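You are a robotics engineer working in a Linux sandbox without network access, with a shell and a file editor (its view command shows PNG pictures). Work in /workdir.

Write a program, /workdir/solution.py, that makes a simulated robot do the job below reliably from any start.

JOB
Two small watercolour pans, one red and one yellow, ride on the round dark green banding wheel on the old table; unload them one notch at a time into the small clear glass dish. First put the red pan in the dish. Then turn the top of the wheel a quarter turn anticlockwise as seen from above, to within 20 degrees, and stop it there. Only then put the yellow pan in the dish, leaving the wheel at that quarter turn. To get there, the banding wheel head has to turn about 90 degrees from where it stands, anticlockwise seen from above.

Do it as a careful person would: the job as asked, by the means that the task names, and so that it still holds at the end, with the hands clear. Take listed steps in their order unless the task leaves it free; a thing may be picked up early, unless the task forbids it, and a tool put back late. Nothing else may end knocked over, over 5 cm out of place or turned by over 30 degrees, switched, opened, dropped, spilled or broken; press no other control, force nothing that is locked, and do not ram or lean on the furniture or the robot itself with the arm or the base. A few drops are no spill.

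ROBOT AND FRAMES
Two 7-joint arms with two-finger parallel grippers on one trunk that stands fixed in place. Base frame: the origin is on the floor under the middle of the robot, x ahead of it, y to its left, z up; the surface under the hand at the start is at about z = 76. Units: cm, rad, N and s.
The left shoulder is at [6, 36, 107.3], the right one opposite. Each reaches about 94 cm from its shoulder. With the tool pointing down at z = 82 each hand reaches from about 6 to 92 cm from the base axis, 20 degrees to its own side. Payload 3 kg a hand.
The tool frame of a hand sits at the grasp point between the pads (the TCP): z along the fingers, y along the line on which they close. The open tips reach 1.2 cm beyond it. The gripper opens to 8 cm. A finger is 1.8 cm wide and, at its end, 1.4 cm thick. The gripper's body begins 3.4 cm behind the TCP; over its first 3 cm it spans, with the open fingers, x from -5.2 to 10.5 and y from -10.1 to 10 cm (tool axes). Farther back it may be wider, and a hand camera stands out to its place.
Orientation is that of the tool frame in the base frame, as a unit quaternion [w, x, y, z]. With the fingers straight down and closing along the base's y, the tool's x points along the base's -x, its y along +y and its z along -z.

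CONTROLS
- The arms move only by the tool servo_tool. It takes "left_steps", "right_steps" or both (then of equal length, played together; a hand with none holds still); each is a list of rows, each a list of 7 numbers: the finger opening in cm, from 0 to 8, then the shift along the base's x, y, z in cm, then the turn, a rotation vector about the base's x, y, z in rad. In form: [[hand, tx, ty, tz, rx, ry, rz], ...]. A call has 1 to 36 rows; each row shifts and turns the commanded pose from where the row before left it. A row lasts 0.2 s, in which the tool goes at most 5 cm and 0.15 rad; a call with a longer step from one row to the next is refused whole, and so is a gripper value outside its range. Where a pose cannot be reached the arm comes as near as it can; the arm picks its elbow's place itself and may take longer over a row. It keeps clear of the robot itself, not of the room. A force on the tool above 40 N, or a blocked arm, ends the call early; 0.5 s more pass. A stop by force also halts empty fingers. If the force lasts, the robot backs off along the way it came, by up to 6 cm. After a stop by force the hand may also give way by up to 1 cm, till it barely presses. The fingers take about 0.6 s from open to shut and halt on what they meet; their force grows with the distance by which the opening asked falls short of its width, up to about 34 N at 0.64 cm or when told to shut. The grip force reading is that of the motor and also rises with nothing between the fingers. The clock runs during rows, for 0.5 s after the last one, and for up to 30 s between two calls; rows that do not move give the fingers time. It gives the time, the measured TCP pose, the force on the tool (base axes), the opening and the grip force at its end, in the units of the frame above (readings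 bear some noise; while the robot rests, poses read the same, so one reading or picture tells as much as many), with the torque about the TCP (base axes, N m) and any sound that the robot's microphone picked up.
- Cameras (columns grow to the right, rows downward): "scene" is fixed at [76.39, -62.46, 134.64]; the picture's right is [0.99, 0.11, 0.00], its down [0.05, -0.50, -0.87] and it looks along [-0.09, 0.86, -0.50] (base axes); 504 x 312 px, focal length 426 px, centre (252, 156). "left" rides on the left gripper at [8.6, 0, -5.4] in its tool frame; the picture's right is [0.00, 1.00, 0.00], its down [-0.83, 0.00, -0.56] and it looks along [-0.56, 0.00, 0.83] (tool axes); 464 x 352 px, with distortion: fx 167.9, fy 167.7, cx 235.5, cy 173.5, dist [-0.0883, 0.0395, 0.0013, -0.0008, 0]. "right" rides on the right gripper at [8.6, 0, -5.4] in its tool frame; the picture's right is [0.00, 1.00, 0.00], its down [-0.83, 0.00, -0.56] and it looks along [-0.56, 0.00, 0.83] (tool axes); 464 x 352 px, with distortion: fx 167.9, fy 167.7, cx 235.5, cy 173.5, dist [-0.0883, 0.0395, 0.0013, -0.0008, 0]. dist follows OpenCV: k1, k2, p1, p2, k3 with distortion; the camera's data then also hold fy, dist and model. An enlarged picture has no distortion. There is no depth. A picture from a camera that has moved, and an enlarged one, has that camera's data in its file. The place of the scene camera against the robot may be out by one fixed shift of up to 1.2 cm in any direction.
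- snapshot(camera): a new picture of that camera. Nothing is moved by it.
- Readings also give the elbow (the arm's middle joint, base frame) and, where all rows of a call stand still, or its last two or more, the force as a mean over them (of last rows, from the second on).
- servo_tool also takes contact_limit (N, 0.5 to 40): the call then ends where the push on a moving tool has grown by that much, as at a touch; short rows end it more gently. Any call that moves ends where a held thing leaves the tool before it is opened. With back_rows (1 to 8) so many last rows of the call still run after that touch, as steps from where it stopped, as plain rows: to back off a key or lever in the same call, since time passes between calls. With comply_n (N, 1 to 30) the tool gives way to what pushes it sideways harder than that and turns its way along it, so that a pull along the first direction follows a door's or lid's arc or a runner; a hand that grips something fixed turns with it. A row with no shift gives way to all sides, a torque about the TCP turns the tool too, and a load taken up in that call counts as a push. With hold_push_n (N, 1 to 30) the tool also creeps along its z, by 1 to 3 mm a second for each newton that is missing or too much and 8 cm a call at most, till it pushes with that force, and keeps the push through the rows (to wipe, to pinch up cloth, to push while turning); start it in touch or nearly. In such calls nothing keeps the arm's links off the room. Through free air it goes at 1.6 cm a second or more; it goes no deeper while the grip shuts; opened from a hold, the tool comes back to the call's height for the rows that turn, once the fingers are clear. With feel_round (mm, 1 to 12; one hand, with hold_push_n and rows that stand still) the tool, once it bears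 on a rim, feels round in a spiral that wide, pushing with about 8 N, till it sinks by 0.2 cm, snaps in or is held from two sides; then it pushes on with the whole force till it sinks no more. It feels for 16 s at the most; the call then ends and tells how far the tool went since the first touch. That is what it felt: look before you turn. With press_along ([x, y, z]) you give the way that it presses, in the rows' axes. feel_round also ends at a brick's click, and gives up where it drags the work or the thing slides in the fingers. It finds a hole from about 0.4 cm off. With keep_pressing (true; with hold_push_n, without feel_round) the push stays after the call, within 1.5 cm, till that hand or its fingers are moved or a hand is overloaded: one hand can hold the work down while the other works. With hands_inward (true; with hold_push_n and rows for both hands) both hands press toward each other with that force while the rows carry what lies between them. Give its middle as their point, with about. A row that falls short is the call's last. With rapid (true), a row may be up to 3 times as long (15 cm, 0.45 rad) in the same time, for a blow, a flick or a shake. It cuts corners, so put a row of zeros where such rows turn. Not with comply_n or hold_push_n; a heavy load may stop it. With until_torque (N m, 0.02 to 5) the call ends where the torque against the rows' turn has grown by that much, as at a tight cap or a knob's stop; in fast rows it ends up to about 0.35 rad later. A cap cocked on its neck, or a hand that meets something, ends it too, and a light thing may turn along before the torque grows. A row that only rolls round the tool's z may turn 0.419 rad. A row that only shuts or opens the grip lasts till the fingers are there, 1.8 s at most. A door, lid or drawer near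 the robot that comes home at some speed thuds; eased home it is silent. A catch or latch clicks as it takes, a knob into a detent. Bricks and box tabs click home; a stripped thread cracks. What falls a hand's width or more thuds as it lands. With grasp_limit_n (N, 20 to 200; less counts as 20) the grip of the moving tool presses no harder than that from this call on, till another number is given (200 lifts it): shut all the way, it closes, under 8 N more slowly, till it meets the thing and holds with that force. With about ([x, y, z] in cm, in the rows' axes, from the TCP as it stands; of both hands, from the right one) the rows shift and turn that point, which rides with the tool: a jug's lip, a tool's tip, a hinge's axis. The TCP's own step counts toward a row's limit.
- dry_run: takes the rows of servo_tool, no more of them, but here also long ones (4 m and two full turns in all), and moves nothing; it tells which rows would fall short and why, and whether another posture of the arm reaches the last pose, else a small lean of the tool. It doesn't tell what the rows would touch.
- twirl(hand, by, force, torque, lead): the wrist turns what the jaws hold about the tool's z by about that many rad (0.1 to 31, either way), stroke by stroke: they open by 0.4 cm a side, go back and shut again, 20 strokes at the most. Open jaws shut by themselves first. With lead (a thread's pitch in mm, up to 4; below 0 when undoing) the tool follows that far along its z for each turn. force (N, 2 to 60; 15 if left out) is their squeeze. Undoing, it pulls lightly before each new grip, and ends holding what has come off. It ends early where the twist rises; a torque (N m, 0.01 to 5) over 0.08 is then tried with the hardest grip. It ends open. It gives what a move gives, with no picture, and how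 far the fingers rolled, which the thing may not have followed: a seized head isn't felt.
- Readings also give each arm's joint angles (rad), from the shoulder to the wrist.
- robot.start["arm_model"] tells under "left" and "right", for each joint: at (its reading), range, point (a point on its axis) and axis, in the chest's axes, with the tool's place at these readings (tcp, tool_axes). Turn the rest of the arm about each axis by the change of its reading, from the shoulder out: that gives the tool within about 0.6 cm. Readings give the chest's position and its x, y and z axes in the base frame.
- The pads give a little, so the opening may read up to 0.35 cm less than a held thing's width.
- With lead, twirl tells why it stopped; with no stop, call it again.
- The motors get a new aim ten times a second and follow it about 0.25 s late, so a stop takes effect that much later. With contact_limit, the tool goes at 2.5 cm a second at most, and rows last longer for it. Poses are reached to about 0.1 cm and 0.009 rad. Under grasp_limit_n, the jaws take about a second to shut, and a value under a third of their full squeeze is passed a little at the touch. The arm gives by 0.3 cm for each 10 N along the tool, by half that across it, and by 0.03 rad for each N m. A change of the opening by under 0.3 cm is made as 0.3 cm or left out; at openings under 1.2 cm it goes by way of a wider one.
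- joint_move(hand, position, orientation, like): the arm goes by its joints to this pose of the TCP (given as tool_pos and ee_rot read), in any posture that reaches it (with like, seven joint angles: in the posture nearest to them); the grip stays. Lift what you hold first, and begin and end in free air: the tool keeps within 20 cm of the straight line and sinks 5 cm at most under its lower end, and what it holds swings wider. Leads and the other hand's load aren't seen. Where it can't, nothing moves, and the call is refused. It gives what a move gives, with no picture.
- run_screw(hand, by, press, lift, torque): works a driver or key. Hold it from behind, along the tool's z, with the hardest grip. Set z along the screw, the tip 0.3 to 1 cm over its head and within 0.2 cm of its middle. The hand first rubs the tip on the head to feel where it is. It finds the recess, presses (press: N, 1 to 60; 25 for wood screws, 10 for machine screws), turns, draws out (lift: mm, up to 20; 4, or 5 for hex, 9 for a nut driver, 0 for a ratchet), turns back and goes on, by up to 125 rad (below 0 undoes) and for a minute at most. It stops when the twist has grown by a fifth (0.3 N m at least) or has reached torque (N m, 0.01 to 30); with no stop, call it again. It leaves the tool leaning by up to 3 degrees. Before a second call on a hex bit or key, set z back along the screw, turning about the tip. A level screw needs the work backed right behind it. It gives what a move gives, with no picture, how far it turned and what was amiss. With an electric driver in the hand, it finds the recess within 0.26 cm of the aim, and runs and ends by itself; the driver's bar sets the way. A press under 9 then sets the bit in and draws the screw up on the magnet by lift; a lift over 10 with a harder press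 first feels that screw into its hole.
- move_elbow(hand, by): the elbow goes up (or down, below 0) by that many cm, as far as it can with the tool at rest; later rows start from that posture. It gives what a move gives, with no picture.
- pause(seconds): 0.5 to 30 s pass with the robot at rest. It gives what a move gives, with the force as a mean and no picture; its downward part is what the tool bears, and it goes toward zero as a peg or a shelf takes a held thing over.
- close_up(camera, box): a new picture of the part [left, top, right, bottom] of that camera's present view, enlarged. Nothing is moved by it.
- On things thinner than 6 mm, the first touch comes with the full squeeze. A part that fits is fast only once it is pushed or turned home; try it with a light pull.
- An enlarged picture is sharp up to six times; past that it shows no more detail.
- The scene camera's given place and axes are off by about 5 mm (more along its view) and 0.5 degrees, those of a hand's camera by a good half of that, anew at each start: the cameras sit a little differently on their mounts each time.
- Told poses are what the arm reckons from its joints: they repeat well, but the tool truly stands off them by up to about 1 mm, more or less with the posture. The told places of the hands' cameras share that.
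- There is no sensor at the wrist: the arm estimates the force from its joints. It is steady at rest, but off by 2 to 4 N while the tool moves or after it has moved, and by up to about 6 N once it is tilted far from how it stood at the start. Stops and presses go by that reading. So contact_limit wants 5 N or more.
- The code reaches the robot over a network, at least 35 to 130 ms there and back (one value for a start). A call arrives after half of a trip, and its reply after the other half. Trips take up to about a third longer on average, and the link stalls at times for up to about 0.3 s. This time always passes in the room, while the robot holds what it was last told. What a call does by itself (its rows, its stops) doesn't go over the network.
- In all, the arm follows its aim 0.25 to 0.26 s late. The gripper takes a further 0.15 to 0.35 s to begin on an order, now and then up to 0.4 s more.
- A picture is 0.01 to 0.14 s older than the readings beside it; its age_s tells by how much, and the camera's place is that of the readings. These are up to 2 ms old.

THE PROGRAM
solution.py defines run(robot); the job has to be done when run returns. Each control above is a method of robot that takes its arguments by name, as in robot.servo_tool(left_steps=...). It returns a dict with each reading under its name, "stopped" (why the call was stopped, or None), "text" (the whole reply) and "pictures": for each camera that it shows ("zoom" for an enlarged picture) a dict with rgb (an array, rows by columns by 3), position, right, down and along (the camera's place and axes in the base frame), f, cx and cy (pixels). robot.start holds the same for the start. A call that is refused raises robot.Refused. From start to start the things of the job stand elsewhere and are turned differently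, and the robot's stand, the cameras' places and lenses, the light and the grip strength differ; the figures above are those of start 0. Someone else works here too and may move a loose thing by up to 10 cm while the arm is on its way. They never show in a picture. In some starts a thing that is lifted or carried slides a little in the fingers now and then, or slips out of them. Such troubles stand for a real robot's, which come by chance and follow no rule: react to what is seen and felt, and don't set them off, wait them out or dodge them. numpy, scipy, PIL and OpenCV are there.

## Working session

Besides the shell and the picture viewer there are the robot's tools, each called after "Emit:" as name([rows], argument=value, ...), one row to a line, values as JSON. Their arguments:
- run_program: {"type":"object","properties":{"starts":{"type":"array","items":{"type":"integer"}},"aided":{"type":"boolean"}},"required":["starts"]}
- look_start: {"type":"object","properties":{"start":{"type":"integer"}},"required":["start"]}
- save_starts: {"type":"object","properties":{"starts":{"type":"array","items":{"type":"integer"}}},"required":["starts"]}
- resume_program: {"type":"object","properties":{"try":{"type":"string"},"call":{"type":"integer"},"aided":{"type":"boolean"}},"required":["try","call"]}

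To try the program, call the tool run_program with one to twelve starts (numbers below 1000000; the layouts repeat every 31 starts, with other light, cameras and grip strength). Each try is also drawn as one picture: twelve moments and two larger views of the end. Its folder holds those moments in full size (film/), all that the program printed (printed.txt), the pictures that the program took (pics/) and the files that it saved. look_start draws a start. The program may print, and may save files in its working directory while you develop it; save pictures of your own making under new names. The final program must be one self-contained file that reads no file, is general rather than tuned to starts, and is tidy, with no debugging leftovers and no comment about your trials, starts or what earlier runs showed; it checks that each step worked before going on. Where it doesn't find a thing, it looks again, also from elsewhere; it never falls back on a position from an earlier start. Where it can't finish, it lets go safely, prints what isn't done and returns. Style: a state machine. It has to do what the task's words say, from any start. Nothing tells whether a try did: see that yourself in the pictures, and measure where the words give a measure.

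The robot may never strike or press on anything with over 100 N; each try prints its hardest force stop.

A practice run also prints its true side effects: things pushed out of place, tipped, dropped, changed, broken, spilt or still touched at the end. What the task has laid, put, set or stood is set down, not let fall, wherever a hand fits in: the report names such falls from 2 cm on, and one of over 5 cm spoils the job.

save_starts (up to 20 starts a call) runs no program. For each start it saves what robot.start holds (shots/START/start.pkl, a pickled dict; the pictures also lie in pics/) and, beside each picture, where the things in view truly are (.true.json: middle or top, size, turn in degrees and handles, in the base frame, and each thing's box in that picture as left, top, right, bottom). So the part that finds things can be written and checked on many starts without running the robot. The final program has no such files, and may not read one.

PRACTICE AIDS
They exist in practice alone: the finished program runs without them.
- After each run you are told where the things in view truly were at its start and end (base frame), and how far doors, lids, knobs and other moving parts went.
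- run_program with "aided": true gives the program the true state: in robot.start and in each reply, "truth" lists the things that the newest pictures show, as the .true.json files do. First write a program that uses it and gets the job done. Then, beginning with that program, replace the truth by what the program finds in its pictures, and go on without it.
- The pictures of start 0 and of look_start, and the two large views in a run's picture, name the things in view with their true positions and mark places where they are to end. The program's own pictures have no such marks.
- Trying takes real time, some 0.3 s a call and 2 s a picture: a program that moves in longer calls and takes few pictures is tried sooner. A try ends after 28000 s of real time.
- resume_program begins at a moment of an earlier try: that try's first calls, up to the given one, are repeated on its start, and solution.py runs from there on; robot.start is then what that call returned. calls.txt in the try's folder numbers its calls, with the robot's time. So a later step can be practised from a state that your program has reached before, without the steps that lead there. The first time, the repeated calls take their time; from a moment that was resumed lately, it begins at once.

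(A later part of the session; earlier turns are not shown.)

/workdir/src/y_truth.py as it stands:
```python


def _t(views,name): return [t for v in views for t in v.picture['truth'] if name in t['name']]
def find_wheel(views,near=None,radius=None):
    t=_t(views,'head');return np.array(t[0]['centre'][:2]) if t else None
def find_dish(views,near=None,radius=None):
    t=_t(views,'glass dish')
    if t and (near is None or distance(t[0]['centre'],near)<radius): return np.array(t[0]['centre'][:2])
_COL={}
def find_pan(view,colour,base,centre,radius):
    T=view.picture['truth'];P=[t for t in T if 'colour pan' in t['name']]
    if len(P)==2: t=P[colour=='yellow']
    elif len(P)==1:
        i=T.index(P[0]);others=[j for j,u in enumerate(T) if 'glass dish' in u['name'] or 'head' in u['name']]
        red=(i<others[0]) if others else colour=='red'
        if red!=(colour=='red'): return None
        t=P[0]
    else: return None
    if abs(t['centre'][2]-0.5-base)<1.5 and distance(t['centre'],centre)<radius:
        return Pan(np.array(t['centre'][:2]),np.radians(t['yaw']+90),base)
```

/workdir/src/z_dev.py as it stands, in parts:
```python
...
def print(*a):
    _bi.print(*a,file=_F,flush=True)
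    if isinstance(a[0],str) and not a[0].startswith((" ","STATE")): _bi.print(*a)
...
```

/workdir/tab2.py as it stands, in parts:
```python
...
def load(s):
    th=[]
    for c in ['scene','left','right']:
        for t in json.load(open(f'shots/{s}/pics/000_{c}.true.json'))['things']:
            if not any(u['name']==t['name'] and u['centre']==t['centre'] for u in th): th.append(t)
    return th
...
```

```bash
cd /workdir && ls && cat mk.sh && wc -l src/* && cat src/a_head.py src/b_view.py
```

```text
__pycache__
base.py
exp1.py
exp2.py
exp3.py
mk.sh
mont.py
mont2.py
pics
prof.py
rect.py
runs
shots
solution.py
src
start0
tab.py
tab2.py
test_plan.py
v
#!/bin/bash
cd /workdir/src
case $1 in
 truth) cat a_head.py b_view.py c_plan.py d_arm.py e_job.py y_truth.py z_dev.py;;
 dev) cat a_head.py b_view.py b_vision.py c_plan.py d_arm.py e_job.py z_dev.py;;
 final) cat a_head.py b_view.py b_vision.py c_plan.py d_arm.py e_job.py;;
esac > ../solution.py
python3 -m py_compile ../solution.py
   81 src/a_head.py
   45 src/b_view.py
  187 src/c_plan.py
  111 src/d_arm.py
  301 src/e_job.py
   20 src/y_truth.py
   40 src/z_dev.py
  785 total
"""Unload two watercolour pans from a banding wheel into a glass dish.

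The red pan goes first, then the wheel is turned a quarter turn anticlockwise with the
fingertips, then the yellow pan follows. Lengths are in cm, angles in rad, in the base frame.
"""
from collections import Counter
from dataclasses import dataclass

import cv2
import numpy as np
from scipy import ndimage, optimize
from scipy.spatial.transform import Rotation

TABLE_Z = 76.0
WHEEL_Z = TABLE_Z + 9.0
WHEEL_RADIUS = 9.15
DISH_FLOOR_Z = TABLE_Z + 0.6
DISH_RIM_Z = TABLE_Z + 4.2
DISH_RADIUS = 5.2
DISH_INSIDE = ((3.3, 3.85, 4.05, 4.3, 4.65), (0.6, 1.1, 1.35, 3.1, 4.2))    # radii, heights
PAN_SIZE = np.array([3.2, 2.2, 1.0])

TRAVEL_Z = WHEEL_Z + 4.5
TIP_GAP = 0.25
SPARE_REACH = 0.7
TOUCH_N = 7.0
QUARTER = np.pi / 2


# ---------------------------------------------------------------- geometry

def unit(angle):
    return np.stack([np.cos(angle), np.sin(angle)], -1)


def wrap(angle, period=2 * np.pi):
    return (angle + period / 2) % period - period / 2


def distance(a, b):
    return np.linalg.norm(np.asarray(a)[..., :2] - np.asarray(b)[..., :2], axis=-1)


def at(xy, z):
    xy = np.asarray(xy, float)[..., :2]
    return np.concatenate([xy, np.broadcast_to(z, xy.shape[:-1])[..., None]], -1)


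def about_z(angle):
    return Rotation.from_euler("z", angle).as_matrix()


def tool_axes(yaw, lean=0.0):
    """Fingers down, leaning toward the heading yaw, and closing level across it."""
    return about_z(yaw) @ Rotation.from_euler("y", np.pi - lean).as_matrix()


def lattice(*axes):
    return np.stack(np.meshgrid(*axes, indexing="ij"), -1).reshape(-1, len(axes))


@dataclass
class Pan:
    """A pan at rest: its middle, the heading of its long side and the height it lies on."""
    xy: np.ndarray
    yaw: float
    base: float
    size: np.ndarray = None
    score: float = 0.0

    def __post_init__(self):
        if self.size is None:
            self.size = PAN_SIZE

    def gap(self, xy):
        local = np.abs((xy - self.xy) @ about_z(self.yaw)[:2, :2]) - self.size[:2] / 2
        return np.linalg.norm(np.maximum(local, 0), axis=-1)

    def points(self):
        box = lattice(np.linspace(-0.5, 0.5, 5), np.linspace(-0.5, 0.5, 5), (0, 1)) * self.size
        return box @ about_z(self.yaw).T + at(self.xy, self.base)


# ---------------------------------------------------------------- pictures

class View:
    """A picture with its camera's place and lens."""

    def __init__(self, picture):
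        self.picture = picture
        self.rgb = picture["rgb"]
        self.position = np.array(picture["position"], float)
        self.axes = np.array([picture["right"], picture["down"], picture["along"]], float).T

    def moved(self, shift, turn):
        right, down, along = (turn @ self.axes).T
        return View(dict(self.picture, position=shift + turn @ self.position,
                         right=right, down=down, along=along))

    def project(self, points):
        """Pixel coordinates; far outside the picture for points that are out of view."""
        lens = self.picture
        local = (np.asarray(points, float) - self.position) @ self.axes
        x, y = np.moveaxis(local[..., :2] / np.maximum(local[..., 2:], 1e-3), -1, 0)
        x, y = np.clip(x, -3, 3), np.clip(y, -3, 3)
        if lens.get("dist") is not None:
            k1, k2, p1, p2, k3 = lens["dist"]
            r2 = x * x + y * y
            gain = 1 + r2 * (k1 + r2 * (k2 + r2 * k3))
            x, y = (x * gain + 2 * p1 * x * y + p2 * (r2 + 2 * x * x),
                    y * gain + 2 * p2 * x * y + p1 * (r2 + 2 * y * y))
        return np.stack([lens["cx"] + lens["f"] * x, lens["cy"] + lens.get("fy", lens["f"]) * y], -1)


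def close_up(robot, name, camera, point, radius):
    """An enlarged view round a point, or the plain view if the point is not in sight."""
    rim = point + at(radius * unit(np.linspace(0, 2 * np.pi, 16)), 0.0)
    pixels = camera.project(rim)
    size = np.array(camera.rgb.shape[1::-1])
    middle = (pixels.min(0) + pixels.max(0)) / 2
    half = size / 2 * np.clip((np.ptp(pixels, axis=0) / size).max(), 1 / 6, 1)
    if (middle < 0).any() or (middle > size).any() or half[0] > 0.45 * size[0]:
        return View(robot.snapshot(camera=name)["pictures"][name])
    middle = np.clip(middle, half, size - half)
    box = [int(round(edge)) for edge in np.r_[middle - half, middle + half]]
    return View(robot.close_up(camera=name, box=box)["pictures"]["zoom"])
```

```bash
cd /workdir && cat src/c_plan.py
```

```text
# ---------------------------------------------------------------- planning

def finger_points(opening):
    points = []
    for z in (1.2, 0.4, -0.4, -1.1, -1.8, -2.6, -3.4):
        thickness = min(2.6, 1.4 + 0.5 * max(0.0, -z - 0.4))
        ys = opening / 2 + np.array([0, thickness / 2, thickness])
        points.append(lattice((-0.9, 0, 0.9), np.r_[ys, -ys], (z,)))
    return np.vstack(points)


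def body_points():
    span = np.linspace(-10.2, 10.2, 21)
    narrow = (-2.2, 0, 2.2)
    parts = [lattice((-1.8, 0, 1.8), span, (-3.4,)),
             lattice((-2.3, 2.3), span, (-6.0,)),
             lattice((-3.1, 3.1), span, (-9.0,)),
             lattice((-5.25, -3.0), narrow, (-4.3, -8.0)),
             at(4.6 * unit(np.linspace(0, 2 * np.pi, 16)), -10.0)]
    camera = ((9.4, -4.8), (10.9, -6.9), (7.4, -6.1), (8.4, -5.4), (5.5, -7.4))
    return np.vstack(parts + [lattice((x,), narrow, (z,)) for x, z in camera])


BODY = body_points()


@dataclass
class Layout:
    """What stands on the table, as a map of heights that a hand must stay above."""
    wheel: np.ndarray
    dish: np.ndarray = None
    pans: tuple = ()

    def height(self, xy, margin):
        on_wheel = distance(xy, self.wheel) < WHEEL_RADIUS + margin
        top = np.where(on_wheel, WHEEL_Z, TABLE_Z)
        if self.dish is not None:
            r = distance(xy, self.dish)
            wall = TABLE_Z + np.interp(r + margin, *DISH_INSIDE)
            top = np.where(r < DISH_RADIUS + margin, np.maximum(top, wall), top)
        for pan in self.pans:
            top = np.where(pan.gap(xy) <= margin, np.maximum(top, pan.base + pan.size[2]), top)
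        return top

    def lowest(self, spots, axes, points, margin, above):
        """How low the TCP may come at each spot before these tool points get too near."""
        offsets = points @ axes.T
        tops = self.height(spots[:, None] + offsets[:, :2], margin)
        return (tops + above - offsets[:, 2]).max(1)

    def lowest_hand(self, spots, axes, opening, margin):
        return np.maximum(self.lowest(spots, axes, BODY, 0.9, 0.35),
                          self.lowest(spots, axes, finger_points(opening), margin, 0.0))


@dataclass
class Move:
    """A planned pose of the hand, with the opening that the fingers have there."""
    position: np.ndarray
    yaw: float
    lean: float
    opening: float
    cost: float
    width: float = 0.0
    fall: float = 0.0

    @property
    def axes(self):
        return tool_axes(self.yaw, self.lean)


@dataclass
class Hold:
    """A pan in the fingers: its points and its upward axis in the tool frame."""
    points: np.ndarray
    up: np.ndarray
    width: float


LEANS = np.radians(np.arange(-32, 33, 4))


def tip_depth(lean):
    return 1.2 * np.cos(lean) + 0.9 * abs(np.sin(lean))


def cheapest(moves):
    return min(moves, key=lambda move: move.cost, default=None)


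def plan_grasp(arm, pan, layout, wanted_lean=0.0):
    """The best way to take a pan by two opposite sides, or None."""
    ahead = arm.bearing(pan.xy)
    moves = []
    for side in range(4):
        width = pan.size[side % 2]
        for skew in np.radians([0, -10, 10, -20, 20, -30, 30]):
            yaw = ahead + wrap(pan.yaw + side * QUARTER + skew + QUARTER - ahead)
            if abs(yaw - ahead) > np.radians(95):
                continue
            across = width * np.cos(skew) + pan.size[1 - side % 2] * abs(np.sin(skew))
            for lean in LEANS:
                axes = tool_axes(yaw, lean)
                position = at(pan.xy, pan.base + tip_depth(lean) + TIP_GAP)
                if arm.spare_reach(position, axes) < SPARE_REACH:
                    continue
                for slack in (1.8, 1.3, 0.8):
                    if layout.lowest_hand(pan.xy[None], axes, across + slack, 0.3)[0] <= position[2]:
                        cost = (2 * abs(lean - wanted_lean) + abs(lean) + 0.5 * (yaw - ahead) ** 2
                                + 4 * abs(skew) + (1.8 - slack) + 0.3 * width)
                        moves.append(Move(position, yaw, lean, across + slack, cost, width))
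                        break
    return cheapest(moves)


def hold_of(pan, position, axes, width):
    return Hold((pan.points() - position) @ axes, axes[2].copy(), width)


def plan_release(arm, hold, layout, spots, floor, spot_cost):
    """The pose that brings the held pan lowest and most nearly level over one of the spots."""
    ahead = arm.bearing(spots.mean(0))
    opening = hold.width + 0.5
    moves = []
    for lean in LEANS:
        tilt = np.arccos(np.clip(tool_axes(0, lean)[2] @ hold.up, -1, 1))
        if tilt > np.radians(33):
            continue
        for yaw in ahead + np.radians(np.arange(-80, 81, 10)):
            axes = tool_axes(yaw, lean)
            offsets = hold.points @ axes.T
            tcp = spots - offsets.mean(0)[:2]
            resting = floor - offsets[:, 2].min()
            near = arm.spare_reach(at(tcp, resting), axes) >= SPARE_REACH
            if not near.any():
                continue
            tcp = tcp[near]
            z = np.maximum(layout.lowest_hand(tcp, axes, opening, 0.15),
                           layout.lowest(tcp, axes, hold.points, 0.2, 0.0))
            fall = z + offsets[:, 2].mean() - floor - PAN_SIZE[2] / 2
            cost = (fall + 2 * np.maximum(0, fall - 0.6) + tilt + 0.5 * abs(lean)
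                    + 0.3 * (yaw - ahead) ** 2 + spot_cost(spots[near], axes))
            i = np.argmin(cost)
            moves.append(Move(at(tcp[i], z[i]), yaw, lean, opening, cost[i], fall=fall[i]))
    return cheapest(moves)


def plan_dish_release(arm, hold, layout):
    """A place on the dish's floor; in an empty dish, one that leaves room for the next pan."""
    offsets = lattice(*[np.arange(-2.1, 2.11, 0.3)] * 2)
    spots = layout.dish + offsets[distance(offsets, (0, 0)) <= 2.15]
    inside = [pan for pan in layout.pans if distance(pan.xy, layout.dish) < DISH_RADIUS]

    def spot_cost(spots, axes):
        if inside:
            return 0.1 * distance(spots, layout.dish)
        forward = np.array([axes[1, 1], -axes[0, 1]])
        wanted = np.ptp(hold.points[:, 0]) / 2 + 0.3
        return 1.5 * np.abs(min(wanted, 1.8) - (spots - layout.dish) @ forward)

    return plan_release(arm, hold, layout, spots, DISH_FLOOR_Z, spot_cost)


def plan_turn(arm, layout, angle):
    """Where to set the shut fingers on the wheel so that they can ride round by the angle."""
    ahead = arm.bearing(layout.wheel)
    stages = np.linspace(0, angle, 5)
    moves = []
    for radius in (7.0, 6.0, 5.0):
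        for aside in np.radians(np.arange(-40, 91, 10)):
            start = ahead + np.pi - angle / 2 + aside
            path = layout.wheel + radius * unit(start + stages)
            for twist in np.radians([0, -15, 15]):
                yaw = ahead - angle / 2 + twist
                for lean in LEANS[LEANS >= 0]:
                    z = WHEEL_Z + tip_depth(lean)
                    if any(arm.spare_reach(at(xy, z), tool_axes(yaw + stage, lean)) < SPARE_REACH
                           for xy, stage in zip(path, stages)):
                        continue
                    pans_only = Layout(layout.wheel, None, layout.pans)
                    if pans_only.lowest_hand(path[:1], tool_axes(yaw, lean), 0, 1.0)[0] <= z + 0.01:
                        cost = 3 * lean + 0.5 * abs(aside) + abs(twist) + 0.3 * (7 - radius)
                        moves.append(Move(at(path[0], z), yaw, lean, 0.0, cost))
                    break
    return cheapest(moves)
```

```bash
cd /workdir && cat src/d_arm.py src/e_job.py src/y_truth.py src/z_dev.py
```

```text
# ---------------------------------------------------------------- the arms

class Arm:
    """One arm with its gripper and its camera."""

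    def __init__(self, robot, name):
        self.robot, self.name = robot, name
        self.reading = robot.start
        self.opening = float(robot.start[name + "_width"])
        model = robot.start["arm_model"][name]
        joints = np.array(model["point"])
        tool_z = np.array(model["axis"][6])
        wrist = np.array(model["tcp"]) - joints[5]
        chest = np.array(robot.start["chest axes"]).T
        self.shoulder = robot.start["chest position"] + chest @ joints[0]
        self.length = np.linalg.norm(joints[3] - joints[0]) + np.linalg.norm(joints[5] - joints[3])
        self.hand_length = abs(wrist @ tool_z)
        self.wrist_offset = np.linalg.norm(np.cross(wrist, tool_z))
        self.camera = View(robot.start["pictures"][name]).moved(-self.position @ self.axes, self.axes.T)

    @property
    def position(self):
        return np.array(self.reading[self.name + "_tool_pos"], float)

    @property
    def axes(self):
        w, x, y, z = self.reading[self.name + "_ee_rot"]
        return Rotation.from_quat([x, y, z, w]).as_matrix()

    @property
    def width(self):
        return self.reading[self.name + "_width"]

    def bearing(self, xy):
        dx, dy = np.asarray(xy)[:2] - self.shoulder[:2]
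        return np.arctan2(dy, dx)

    def spare_reach(self, position, axes):
        """How much further the arm could stretch with the tool in this pose."""
        to_shoulder = self.shoulder - (position - self.hand_length * axes[:, 2])
        along = to_shoulder @ axes[:, 2]
        across = np.linalg.norm(np.cross(to_shoulder, axes[:, 2]), axis=-1)
        return self.length - np.hypot(along, across - self.wrist_offset)

    def servo(self, rows, **options):
        """Play rows of (shift, turn); True if they all ran."""
        steps = [[self.opening, *map(float, shift), *map(float, turn)] for shift, turn in rows]
        for first in range(0, len(steps), 36):
            self.reading = self.robot.servo_tool(**{self.name + "_steps": steps[first:first + 36]},
                                                 **options)
            if self.reading["stopped"]:
                return False
        return True

    def move(self, position, axes=None, pace=3.0, **options):
        """Go in a straight line, easing in and out; pace is the longest step in cm."""
        shift = np.asarray(position, float) - self.position
        turn = np.zeros(3) if axes is None else Rotation.from_matrix(axes @ self.axes.T).as_rotvec()
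        span = max(np.linalg.norm(shift) / pace, np.linalg.norm(turn) / 0.12)
        shares = np.ones(max(1, int(np.ceil(span))))
        if span > 2:
            shares = np.r_[0.3, 0.7, shares[1:], 0.7, 0.3]
        return self.servo([(shift * share, turn * share) for share in shares / shares.sum()], **options)

    def rise(self, z):
        return self.position[2] > z - 0.3 or self.move(at(self.position, z), pace=1.5)

    def travel(self, position, axes, pace=3.0):
        """Go to a pose in free air by way of a height that clears the wheel and its pans."""
        if distance(position, self.position) > 1.5 and not self.rise(TRAVEL_Z):
            return False
        if position[2] < TRAVEL_Z - 0.3 and distance(position, self.position) > 1.5:
            if not self.move(at(position, TRAVEL_Z), axes, pace):
                return False
        return self.move(position, axes, pace)

    def lower(self, position, axes):
        """Come down softly, correcting the last few millimetres; False on an early touch."""
        return (self.move(position + (0, 0, 0.5), axes, 0.5, contact_limit=TOUCH_N)
                and self.move(position, axes, 0.25, contact_limit=TOUCH_N))

    def grip(self, opening):
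        self.opening = float(np.clip(opening, 0, 8))
        self.servo([(np.zeros(3), np.zeros(3))])

    def park(self):
        spot = np.array([42.0, np.sign(self.shoulder[1]) * 36.0, 108.0])
        if np.linalg.norm(spot - self.position) > 3:
            self.rise(TRAVEL_Z + 4)
            self.move(spot, tool_axes(0), 4.0)

    def snapshot(self):
        return View(self.robot.snapshot(camera=self.name)["pictures"][self.name])

    def close_up(self, point, radius):
        """An enlarged view of the hand camera round a point."""
        camera = self.camera.moved(self.position, self.axes)
        return close_up(self.robot, self.name, camera, point, radius)

    def look_down(self, point, radius, height=13.0, aside=0.0):
        """Bring the camera above a point, as steeply as the reach allows, and look at it."""
        yaw = self.bearing(point) + aside
        z = max(point[2] + height, TRAVEL_Z)
        for back, lean in lattice(np.arange(0.45 * (z - point[2]) - 2, 30, 2), LEANS[8:12]):
            position, axes = at(point[:2] - back * unit(yaw), z), tool_axes(yaw, lean)
            if self.spare_reach(position, axes) >= SPARE_REACH + 0.5:
                break
        self.travel(position, axes)
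        return self.close_up(point, radius)


# ---------------------------------------------------------------- the job

class Job:
    """A state machine: each state is a method that returns the name of the next one."""

    MOST_VISITS = 12
    GOOD_FALL = 1.4

    def __init__(self, robot):
        self.robot = robot
        self.left, self.right = Arm(robot, "left"), Arm(robot, "right")
        self.arm = self.left
        self.wheel = self.dish = None
        self.colour = "red"         # the pan that is being moved
        self.pan = None             # where it lies
        self.last_seen = None       # where to look for it first
        self.hold = None            # how it sits in the fingers
        self.riders = {}            # the pans on the wheel
        self.delivered = {}         # the pans in the dish
        self.marker = None          # the yellow pan, by which the wheel's turn is measured
        self.turned = 0.0
        self.trouble = ""

    def run(self):
        state, visits = "survey", Counter()
        while state != "done":
            visits[state, self.colour] += 1
            if visits[state, self.colour] > self.MOST_VISITS:
                state = self.fail(f"too many attempts to {state}")
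            state = getattr(self, state)()

    # ---- helpers

    def fail(self, trouble):
        self.trouble = trouble
        return "give_up"

    def use(self, arm):
        (self.right if arm is self.left else self.left).park()
        self.arm = arm

    def layout(self):
        pans = [pan for group in (self.riders, self.delivered)
                for colour, pan in group.items() if colour != self.colour]
        return Layout(self.wheel, self.dish, tuple(pans))

    def holding(self):
        return self.arm.width > 0.7

    def lost(self):
        """The pan has left the fingers: it is to be looked for below the hand."""
        print(f"The {self.colour} pan slipped out of the fingers.")
        self.hold, self.last_seen = None, self.arm.position[:2]
        self.arm.grip(6.0)
        return "locate"

    def inspect_wheel(self, driven=0.0):
        """Find the pans on the wheel and bring the count of its turn up to date."""
        self.use(self.left)
        if self.arm.opening < 6:
            self.arm.opening = 8.0
        view = self.arm.look_down(at(self.wheel, WHEEL_Z), WHEEL_RADIUS + 2, 14.0)
        wheel = find_wheel([view], self.wheel, 3.0)
        if wheel is not None:
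            self.wheel = wheel
        found = {colour: find_pan(view, colour, WHEEL_Z, self.wheel, WHEEL_RADIUS)
                 for colour in ("red", "yellow")}
        self.riders = {colour: pan for colour, pan in found.items() if pan is not None}
        self.turned += self.measure_turn(found["yellow"], driven)
        self.marker = found["yellow"]

    def measure_turn(self, marker, driven):
        """The marker's turn if it has ridden rigidly on the wheel, else the turn that was driven."""
        if marker is None or self.marker is None:
            return driven
        angle = driven + wrap(marker.yaw - self.marker.yaw - driven, np.pi)
        for angle in (angle, angle - np.pi, angle + np.pi):
            expected = self.wheel + about_z(angle)[:2, :2] @ (self.marker.xy - self.wheel)
            if distance(expected, marker.xy) < 0.8:
                return angle
        return driven

    def inspect_dish(self, view):
        """Update the dish's place and the pans in it from a view; False if it is not there."""
        dish = find_dish([view], self.dish, 4.0)
        if dish is None:
            return False
        self.dish = dish
        found = {colour: find_pan(view, colour, DISH_FLOOR_Z, dish, DISH_RADIUS - 1)
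                 for colour in ("red", "yellow")}
        self.delivered = {colour: pan for colour, pan in found.items() if pan is not None}
        return True

    def seek_dish(self):
        """Look over the table for a dish that is no longer where it was."""
        for aside in (0.0, 0.5, -0.5):
            self.arm.look_down(at(self.dish, DISH_RIM_Z), 15.0, 20.0, aside)
            dish = find_dish([self.arm.snapshot()], self.dish, 16.0)
            if dish is not None:
                self.dish = dish
                return True
        return False

    def plan_transfer(self, arm):
        """The grasp and the release for one arm, the grasp leaning as the release will."""
        layout = self.layout()
        grasp = release = None
        for _ in range(2):
            grasp = plan_grasp(arm, self.pan, layout, release.lean if release else 0.0)
            if grasp is None:
                return None, None
            hold = hold_of(self.pan, grasp.position, grasp.axes, grasp.width)
            release = plan_dish_release(arm, hold, layout)
            if release is None or release.lean == grasp.lean:
                break
        return grasp, release

    def suits(self, release):
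        return release is not None and release.fall <= self.GOOD_FALL

    def better_with_other_arm(self, release):
        other = self.right if self.arm is self.left else self.left
        level = Pan(np.zeros(2), 0.0, 0.0)
        hold = hold_of(level, at(level.xy, tip_depth(0.2) + TIP_GAP), tool_axes(0, 0.2), PAN_SIZE[1])
        rival = plan_dish_release(other, hold, self.layout())
        return rival is not None and (release is None or rival.fall < release.fall - 0.5)

    def let_go(self, release):
        self.arm.grip(self.arm.width + 0.6)
        self.hold, self.last_seen = None, self.arm.position[:2]
        self.arm.move(self.arm.position + (0, 0, 3.0), pace=0.75)
        self.arm.rise(TRAVEL_Z)

    # ---- states

    def survey(self):
        """Find the wheel and the dish."""
        views = [View(picture) for picture in self.robot.start["pictures"].values()]
        self.wheel = find_wheel(views)
        self.dish = find_dish(views)
        if self.wheel is None or self.dish is None:
            return self.fail("the wheel or the dish was not found")
        self.last_seen = self.wheel
        return "locate"

    def locate(self):
        """Find the pan that is to be moved, on the wheel or wherever else it has got to."""
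        if distance(self.last_seen, self.wheel) < WHEEL_RADIUS + 3:
            self.inspect_wheel()
            self.pan = self.riders.get(self.colour)
            if self.pan is not None:
                return "grasp"
        for aside in (0.0, 0.6, -0.6):
            view = self.arm.look_down(at(self.last_seen, TABLE_Z), 13.0, 18.0, aside)
            self.pan = find_pan(view, self.colour, TABLE_Z, self.last_seen, 14.0)
            if self.pan is not None:
                if distance(self.pan.xy, self.dish) < DISH_RADIUS - 1:
                    return "confirm"
                return "grasp"
        return self.fail(f"the {self.colour} pan was not found")

    def grasp(self):
        """Take the pan, after a last look from just above it."""
        plans = {arm: self.plan_transfer(arm) for arm in (self.left, self.right)}
        able = [arm for arm in plans if plans[arm][0] is not None]
        if not able:
            return self.fail(f"the {self.colour} pan is out of reach")
        arm = min(able, key=lambda arm: plans[arm][0].cost + (plans[arm][1].cost if plans[arm][1] else 50))
        grasp = plans[arm][0]
        self.use(arm)
        self.last_seen = self.pan.xy
        arm.opening = grasp.opening
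        arm.travel(grasp.position + (0, 0, 4.0), grasp.axes)
        view = arm.close_up(at(self.pan.xy, self.pan.base), 5.0)
        seen = find_pan(view, self.colour, self.pan.base, self.pan.xy, 2.0)
        if (seen is None or distance(seen.xy, self.pan.xy) > 0.9
                or abs(wrap(seen.yaw - self.pan.yaw, np.pi)) > 0.25):
            return "locate"
        if not arm.lower(grasp.position, grasp.axes) and arm.position[2] > grasp.position[2] + 0.25:
            arm.rise(TRAVEL_Z)
            return "locate"
        arm.grip(0.0)
        if abs(arm.width - grasp.width) > 0.5:
            arm.grip(grasp.opening)
            arm.rise(TRAVEL_Z)
            return "locate"
        self.hold = hold_of(self.pan, arm.position, arm.axes, grasp.width)
        self.riders.pop(self.colour, None)
        arm.move(arm.position + (0, 0, 1.5), pace=0.5)
        if self.holding():
            arm.rise(TRAVEL_Z)
        return "carry" if self.holding() else self.lost()

    def carry(self):
        """Bring the pan over the dish, see that the dish is there, and set the pan down in it."""
        arm = self.arm
        release = plan_dish_release(arm, self.hold, self.layout())
        if not self.suits(release) and self.better_with_other_arm(release):
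            return "pass_on"
        if release is None:
            return self.fail("the dish is out of reach")
        arm.travel(at(release.position, TRAVEL_Z), release.axes, 2.0)
        if not self.holding():
            return self.lost()
        expected = self.dish
        if not self.inspect_dish(arm.close_up(at(self.dish, DISH_RIM_Z - 2), DISH_RADIUS + 3)):
            found = self.seek_dish()
            if not self.holding():
                return self.lost()
            return "carry" if found else self.fail("the dish was not found")
        release = plan_dish_release(arm, self.hold, self.layout())
        if release is None or distance(expected, self.dish) > 1.5:
            return "carry"
        arm.move(at(release.position, max(release.position[2] + 5, WHEEL_Z + 2)), release.axes, 1.5)
        if self.holding():
            arm.lower(release.position, release.axes)
        if not self.holding():
            return self.lost()
        if arm.position[2] > release.position[2] + 0.9:
            arm.rise(TRAVEL_Z)
            return "carry" if self.holding() else self.lost()
        self.let_go(release)
        return "confirm"

    def pass_on(self):
        """Lay the pan on the table where the other arm, which reaches the dish better, can take it."""
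        arm = self.arm
        spots = self.wheel + lattice(np.arange(-22, -9, 1.0), np.arange(-20, 1, 1.0))
        spots = spots[(distance(spots, self.wheel) > WHEEL_RADIUS + 11)
                      & (distance(spots, self.dish) > DISH_RADIUS + 7)]
        middle = np.array([self.wheel[0] - 18, 0.0])
        release = plan_release(arm, self.hold, self.layout(), spots, TABLE_Z,
                               lambda spots, axes: 0.1 * distance(spots, middle))
        if release is None:
            return self.fail("there is no room to pass the pan on")
        arm.travel(release.position + (0, 0, 3.0), release.axes, 2.0)
        if self.holding():
            arm.lower(release.position, release.axes)
        if not self.holding():
            return self.lost()
        self.let_go(release)
        return "locate"

    def confirm(self):
        """See that the pan lies in the dish."""
        self.arm.opening = 7.0
        view = self.arm.look_down(at(self.dish, DISH_RIM_Z - 2), DISH_RADIUS + 3, 11.0)
        if not self.inspect_dish(view):
            return "confirm" if self.seek_dish() else self.fail("the dish was not found")
        if self.colour not in self.delivered:
            return "locate"
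        if self.colour == "yellow":
            return "finish"
        self.inspect_wheel()
        return "turn"

    def turn(self):
        """Press the shut fingers on the wheel and ride round with it, till the quarter is made."""
        missing = QUARTER - self.turned
        if abs(missing) < np.radians(6):
            self.colour, self.pan = "yellow", self.riders.get("yellow")
            self.last_seen = self.wheel
            return "grasp" if self.pan is not None else "locate"
        arm, angle = self.arm, float(np.clip(missing, -QUARTER * 1.1, QUARTER * 1.1))
        press = plan_turn(arm, self.layout(), angle)
        if press is None:
            return self.fail("there is no free place on the wheel to turn it by")
        arm.opening = 0.0
        arm.travel(press.position + (0, 0, 3.0), press.axes)
        arm.move(press.position - (0, 0, 0.8), press.axes, 0.3, contact_limit=TOUCH_N)
        driven = 0.0
        if abs(arm.position[2] - press.position[2]) < 0.4:
            still = (np.zeros(3), np.zeros(3))
            push = dict(hold_push_n=8.0, press_along=[0, 0, -1])
            arm.servo([still] * 4, **push)
            stages = np.linspace(0, angle, max(3, int(abs(angle) / 0.075)))
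            spoke = at(arm.position[:2] - self.wheel, 0.0)
            path = np.array([about_z(stage) @ spoke for stage in stages])
            before = arm.axes
            arm.servo([(step, (0, 0, stages[1])) for step in np.diff(path, axis=0)] + [still] * 2, **push)
            driven = Rotation.from_matrix(arm.axes @ before.T).as_rotvec()[2]
        arm.move(arm.position + (0, 0, 3.5), pace=0.7)
        self.inspect_wheel(driven)
        return "turn"

    def finish(self):
        self.arm.park()
        print(f"Both pans are in the dish; the wheel is turned by {np.degrees(self.turned):.0f} degrees.")
        return "done"

    def give_up(self):
        """Set down what is held, take the hands away and say what is left to do."""
        self.arm.park()
        print(f"Not finished: {self.trouble}.")
        return "done"


def run(robot):
    Job(robot).run()


def _t(views,name): return [t for v in views for t in v.picture['truth'] if name in t['name']]
def find_wheel(views,near=None,radius=None):
    t=_t(views,'head');return np.array(t[0]['centre'][:2]) if t else None
def find_dish(views,near=None,radius=None):
    t=_t(views,'glass dish')
    if t and (near is None or distance(t[0]['centre'],near)<radius): return np.array(t[0]['centre'][:2])
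_COL={}
def find_pan(view,colour,base,centre,radius):
    T=view.picture['truth'];P=[t for t in T if 'colour pan' in t['name']]
    if len(P)==2: t=P[colour=='yellow']
    elif len(P)==1:
        i=T.index(P[0]);others=[j for j,u in enumerate(T) if 'glass dish' in u['name'] or 'head' in u['name']]
        red=(i<others[0]) if others else colour=='red'
        if red!=(colour=='red'): return None
        t=P[0]
    else: return None
    if abs(t['centre'][2]-0.5-base)<1.5 and distance(t['centre'],centre)<radius:
        return Pan(np.array(t['centre'][:2]),np.radians(t['yaw']+90),base)


# ---- development only
import pickle as _pk, builtins as _bi
_F=open("log.txt","w")
def print(*a):
    _bi.print(*a,file=_F,flush=True)
    if isinstance(a[0],str) and not a[0].startswith((" ","STATE")): _bi.print(*a)
_LOG=[];_TR={}
def _short(T): return [(t['name'][-4:].strip(),t['centre'],t.get('yaw',t.get('now')),t.get('tilt')) for t in T if any(k in t['name'] for k in('colour pan','glass dish','head'))]
class _Spy:
    def __init__(s,robot):
        s._r=robot;s.start=robot.start;s.Refused=robot.Refused;s.last=robot.start;s.state='start'
        s._note(robot.start)
    def _note(s,r):
        for c,p in r.get('pictures',{}).items():
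            p['truth']=r.get('truth');p['state']=s.state;p['cam']=c
            p['tool']={k:s.last[k] for k in s.last if k.endswith(('tool_pos','ee_rot','width'))};p['time']=s.last['time']
            _LOG.append(p)
        if r.get('pictures'): print('  PIC',len(_LOG)-1,_short(r['truth']) if r.get('truth') else '')
    def __getattr__(s,n):
        f=getattr(s._r,n)
        def g(**k):
            r=f(**k)
            if 'time' in r: s.last=r
            if n=='servo_tool':
                h='left' if 'left_steps' in k else 'right'
                print('  mv',h[0],r['time'],r[h+'_tool_pos'],'w',r[h+'_width'],'F',r[h+'_force'],(r['stopped'] or '')[:110],[(a,b) for a,b in r.items() if 'sound' in a or 'heard' in a or 'short' in a] or '')
            s._note(r);return r
        return g
_run=run
def run(robot):
    spy=_Spy(robot);job=Job(spy)
    for n in ('survey','locate','search','grasp','carry','pass_on','confirm','turn','finish','give_up','drag','pull_out','recheck'):
        if hasattr(job,n):
            def w(f=getattr(job,n),n=n):
                spy.state=n;print('STATE',n,job.colour,'turned',round(np.degrees(job.turned),1),'wheel',None if job.wheel is None else np.round(job.wheel,2),'dish',None if job.dish is None else np.round(job.dish,2),'pan',job.pan and (np.round(job.pan.xy,2),round(np.degrees(job.pan.yaw)),job.pan.base,round(job.pan.score,2)));return f()
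            setattr(job,n,w)
    try: job.run()
    finally: _pk.dump(_LOG,open('views.pkl','wb'))
```

```bash
cd /workdir && cat tab2.py rect.py base.py | head -120; ls runs; nproc; python3 - <<'E'
import pickle
for s in (0,1,3,5,6,7,8):
    L=pickle.load(open(f'runs/008_start{s}/views.pkl','rb'))
    print(s,[(i,p['cam'],p['state']) for i,p in enumerate(L)])
print(L[3].keys()); 
for t in L[3]['truth']: print(t)
E
```

```text
import pickle,json,glob,numpy as np
from scipy.spatial.transform import Rotation as R
L=np.array([6,36.]);Rr=np.array([6,-36.])
def load(s):
    th=[]
    for c in ['scene','left','right']:
        for t in json.load(open(f'shots/{s}/pics/000_{c}.true.json'))['things']:
            if not any(u['name']==t['name'] and u['centre']==t['centre'] for u in th): th.append(t)
    return th
if __name__=='__main__':
  for s in range(31):
    d=pickle.load(open(f'shots/{s}/start.pkl','rb'))
    th=load(s)
    w=np.array([t for t in th if t['name']=='banding wheel head'][0]['centre'][:2])
    di=np.array([t for t in th if 'dish' in t['name']][0]['centre'][:2])
    ps=sorted([t for t in th if 'pan' in t['name']],key=lambda t:t['centre'][0])
    r=np.array(ps[0]['centre'][:2]);y=np.array(ps[1]['centre'][:2]);v=y-w;y2=w+[-v[1],v[0]]
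    n=np.linalg.norm
    o=''
    for h in ['left','right']:
        q=d[h+'_ee_rot'];M=R.from_quat([*q[1:],q[0]]).as_matrix();p=d['pictures'][h]
        o+=f" {np.round(M.T@(p['position']-d[h+'_tool_pos']),1)} {np.round(M.T@p['along'],2)}"
    print(f"{s:2d} L: red {n(r-L):.1f} yel {n(y2-L):.1f} dish {n(di-L):.1f} | R: red {n(r-Rr):.1f} yel {n(y2-Rr):.1f} dish {n(di-Rr):.1f} | r {n(r-w):.1f} {n(v):.1f} sep {n(r-y):.1f}",o)
from base import *
def rect(pic,c,z,half,res):
    g=np.arange(-half,half+1e-6,res)
    X,Y=np.meshgrid(c[0]+g,c[1]+g,indexing='xy')
    uv=project(pic,np.stack([X,Y,np.full_like(X,z)],-1)).astype(np.float32)
    return cv2.remap(pic['rgb'],uv[...,0],uv[...,1],cv2.INTER_LINEAR)
if __name__=='__main__':
    s,r=pickle.load(open(f'runs/004_start0/w.pkl','rb'));pic=r['pictures']['zoom']
    a=rect(pic,(87,13),85,11,0.04).copy()
    for R in (8,8.5,9): cv2.ellipse(a,(275,275),(int(R/0.04),)*2,0,0,360,(0,255,0),1)
    s,r=pickle.load(open(f'runs/004_start0/d.pkl','rb'));pic=r['pictures']['zoom']
    b=cv2.resize(pic['rgb'],None,fx=1.56,fy=1.56,interpolation=cv2.INTER_CUBIC)[:551]
    b=np.clip((b.astype(float)-50)*2,0,255).astype(np.uint8)
    t=np.arange(0,6.28,0.12)
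    for R,z,col in((5.2,80.2,(0,255,0)),(4.2,76,(255,0,0)),(3.5,76.4,(0,0,255))):
        for u in project(pic,np.stack([84.2+R*np.cos(t),-3.6+R*np.sin(t),0*t+z],1)): cv2.circle(b,tuple(((u+.5)*1.56).astype(int)),1,col,-1)
    cv2.imwrite('v/a.png',np.hstack([a,b])[:,:,::-1])
import numpy as np, cv2, pickle
from scipy.spatial.transform import Rotation as Rot
def frame(yaw,lean=0.0):
    return (Rot.from_euler('z',yaw)*Rot.from_euler('y',np.pi-lean)).as_matrix()
def pose(r,h):
    w,x,y,z=r[h+'_ee_rot']
    return np.array(r[h+'_tool_pos'],float),Rot.from_quat([x,y,z,w]).as_matrix()
def project(pic,P):
    d=np.asarray(P,float)-pic['position']
    z=d@pic['along'];x=d@pic['right']/z;y=d@pic['down']/z
    if 'dist' in pic:
        k1,k2,p1,p2,k3=pic['dist'];r2=x*x+y*y;g=1+k1*r2+k2*r2**2+k3*r2**3
        x,y=x*g+2*p1*x*y+p2*(r2+2*x*x),y*g+p1*(r2+2*y*y)+2*p2*x*y
    return np.stack([pic['cx']+pic['f']*x,pic['cy']+pic.get('fy',pic['f'])*y],-1)
class B:
    def __init__(s,robot): s.robot=robot;s.r=robot.start;s.open={'left':8,'right':8}
    def go(s,h,p,R=None,step=3.,rs=0.12,op=None,**k):
        p0,R0=pose(s.r,h)
        if R is None:R=R0
        if op is not None:s.open[h]=op
        rv=Rot.from_matrix(R@R0.T).as_rotvec();d=np.array(p)-p0
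        n=int(max(1,np.ceil(np.linalg.norm(d)/step),np.ceil(np.linalg.norm(rv)/rs)))
        rows=[[s.open[h],*map(float,d/n),*map(float,rv/n)]]*n
        for i in range(0,n,36):
            s.r=s.robot.servo_tool(**{h+'_steps':rows[i:i+36]},**k)
        p1,R1=pose(s.r,h)
        print('go',h,np.round(p,2),'err',np.round(p1-p,2),round(Rot.from_matrix(R@R1.T).magnitude(),3),'stop',s.r['stopped'],'F',s.r[h+'_force'],'q',s.r[h+'_joint angles'],'t',s.r['time'])
        return s.r
    def zoom(s,cam,pic,P,rad):
        c=project(pic,P);dist=np.linalg.norm(np.array(P)-pic['position']);e=rad*pic['f']/dist
        H,W=pic['rgb'].shape[:2]
        box=[int(max(0,c[0]-e*W/H)),int(max(0,c[1]-e)),int(min(W,c[0]+e*W/H)),int(min(H,c[1]+e))]
        return s.robot.close_up(camera=cam,box=box)
003_start0
004_start0
005_start0
006_start29
007_start13
008_start0
008_start1
008_start2
008_start3
008_start5
008_start6
008_start7
008_start8
2
0 [(0, 'scene', 'start'), (1, 'right', 'start'), (2, 'left', 'start'), (3, 'zoom', 'locate'), (4, 'zoom', 'grasp'), (5, 'zoom', 'locate'), (6, 'zoom', 'grasp'), (7, 'zoom', 'carry'), (8, 'zoom', 'confirm'), (9, 'zoom', 'confirm'), (10, 'zoom', 'turn'), (11, 'zoom', 'grasp'), (12, 'zoom', 'locate'), (13, 'zoom', 'grasp'), (14, 'zoom', 'carry'), (15, 'zoom', 'confirm')]
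1 [(0, 'scene', 'start'), (1, 'right', 'start'), (2, 'left', 'start'), (3, 'zoom', 'locate'), (4, 'zoom', 'grasp'), (5, 'zoom', 'carry'), (6, 'zoom', 'confirm'), (7, 'zoom', 'confirm'), (8, 'zoom', 'turn'), (9, 'zoom', 'grasp'), (10, 'zoom', 'carry'), (11, 'zoom', 'confirm')]
3 [(0, 'scene', 'start'), (1, 'right', 'start'), (2, 'left', 'start'), (3, 'zoom', 'locate'), (4, 'zoom', 'grasp'), (5, 'zoom', 'carry'), (6, 'zoom', 'confirm'), (7, 'zoom', 'confirm'), (8, 'zoom', 'turn'), (9, 'zoom', 'grasp'), (10, 'zoom', 'carry'), (11, 'zoom', 'confirm')]
5 [(0, 'scene', 'start'), (1, 'right', 'start'), (2, 'left', 'start'), (3, 'zoom', 'locate'), (4, 'zoom', 'grasp'), (5, 'zoom', 'carry'), (6, 'zoom', 'confirm'), (7, 'zoom', 'confirm'), (8, 'zoom', 'turn'), (9, 'zoom', 'grasp'), (10, 'zoom', 'locate'), (11, 'zoom', 'grasp'), (12, 'zoom', 'locate'), (13, 'zoom', 'grasp'), (14, 'zoom', 'locate'), (15, 'zoom', 'grasp'), (16, 'zoom', 'locate'), (17, 'zoom', 'grasp'), (18, 'zoom', 'locate'), (19, 'zoom', 'grasp'), (20, 'zoom', 'locate'), (21, 'zoom', 'grasp'), (22, 'zoom', 'locate'), (23, 'zoom', 'grasp'), (24, 'zoom', 'locate'), (25, 'zoom', 'grasp'), (26, 'zoom', 'locate'), (27, 'zoom', 'grasp'), (28, 'zoom', 'locate'), (29, 'zoom', 'grasp'), (30, 'zoom', 'locate'), (31, 'zoom', 'grasp'), (32, 'zoom', 'locate')]
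6 [(0, 'scene', 'start'), (1, 'right', 'start'), (2, 'left', 'start'), (3, 'zoom', 'locate'), (4, 'zoom', 'grasp'), (5, 'left', 'carry'), (6, 'zoom', 'confirm'), (7, 'zoom', 'confirm'), (8, 'zoom', 'turn'), (9, 'zoom', 'grasp'), (10, 'zoom', 'carry'), (11, 'zoom', 'confirm')]
7 [(0, 'scene', 'start'), (1, 'right', 'start'), (2, 'left', 'start'), (3, 'zoom', 'locate'), (4, 'zoom', 'grasp'), (5, 'zoom', 'locate'), (6, 'zoom', 'grasp'), (7, 'zoom', 'carry'), (8, 'zoom', 'confirm'), (9, 'zoom', 'confirm'), (10, 'zoom', 'turn'), (11, 'zoom', 'grasp'), (12, 'zoom', 'carry'), (13, 'zoom', 'confirm')]
8 [(0, 'scene', 'start'), (1, 'right', 'start'), (2, 'left', 'start'), (3, 'zoom', 'locate'), (4, 'zoom', 'grasp'), (5, 'zoom', 'locate'), (6, 'zoom', 'grasp'), (7, 'zoom', 'carry'), (8, 'zoom', 'confirm'), (9, 'zoom', 'confirm'), (10, 'zoom', 'turn'), (11, 'zoom', 'grasp'), (12, 'zoom', 'carry'), (13, 'zoom', 'confirm')]
dict_keys(['position', 'right', 'down', 'along', 'f', 'cx', 'cy', 'age_s', 'rgb', 'truth', 'state', 'cam', 'tool', 'time'])
{'name': 'watercolour pan', 'centre': [77.2, 13.0, 85.5], 'size': [2.2, 3.2, 1.0], 'yaw': -90.0, 'tilt': 0, 'foot_top_z': [85.0, 86.0]}
{'name': 'small glass dish', 'centre': [60.5, -11.0, 78.1], 'size': [10.4, 10.4, 4.2], 'yaw': 115.0, 'tilt': 0, 'foot_top_z': [76.0, 80.2]}
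{'name': 'banding wheel head', 'centre': [82.0, 13.0, 84.3], 'moves': 'turns', 'axis': [0.0, 0.0, 1.0], 'pivot': [82.0, 13.0, 75.9], 'now': 0.0, 'shut_open': [0.0, 360.0]}
{'name': 'watercolour pan', 'centre': [84.7, 9.4, 85.5], 'size': [2.2, 3.2, 1.0], 'yaw': 106.0, 'tilt': 0, 'foot_top_z': [85.0, 86.0]}
{'name': 'banding wheel', 'centre': [82.0, 13.0, 79.1], 'size': [15.4, 15.4, 6.2], 'yaw': 180.0, 'tilt': 0, 'foot_top_z': [76.0, 82.2]}
{'name': 'tall beaded vase', 'centre': [86.3, 39.0, 97.5], 'size': [12.1, 11.5, 42.9], 'yaw': 180.0, 'tilt': 0, 'foot_top_z': [76.0, 118.9]}
{'name': 'modelling tool', 'centre': [100.0, -7.5, 76.4], 'size': [16.9, 1.9, 0.8], 'yaw': -176.0, 'tilt': 0, 'foot_top_z': [76.0, 76.8]}
{'name': 'terracotta vase', 'centre': [79.8, 53.0, 95.3], 'size': [9.1, 8.7, 38.5], 'yaw': 180.0, 'tilt': 0, 'foot_top_z': [76.0, 114.5]}
{'name': 'dried flower bunch', 'centre': [94.1, -25.1, 99.9], 'size': [28.1, 24.5, 45.0], 'yaw': 180.0, 'tilt': 0, 'foot_top_z': [77.4, 122.4]}
{'name': 'grey urn', 'centre': [93.1, -25.0, 89.7], 'size': [16.9, 16.1, 25.8], 'yaw': 180.0, 'tilt': 0, 'foot_top_z': [76.8, 102.6]}
{'name': 'worn work board', 'centre': [115.3, 21.0, 76.7], 'size': [42.5, 48.0, 1.5], 'yaw': 180.0, 'tilt': 0, 'foot_top_z': [76.0, 77.5]}
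```

```bash
cd /workdir && python3 - <<'E'
import pickle,cv2,numpy as np
for s in (1,6):
    L=pickle.load(open(f'runs/008_start{s}/views.pkl','rb'))
    ims=[cv2.resize(p['rgb'],(464,352)) for p in L[:12]]
    M=np.vstack([np.hstack(ims[i:i+4]) for i in (0,4,8)])
    cv2.imwrite(f'v/m{s}.png',M[:,:,::-1])
E
```

```text
(no output)
```

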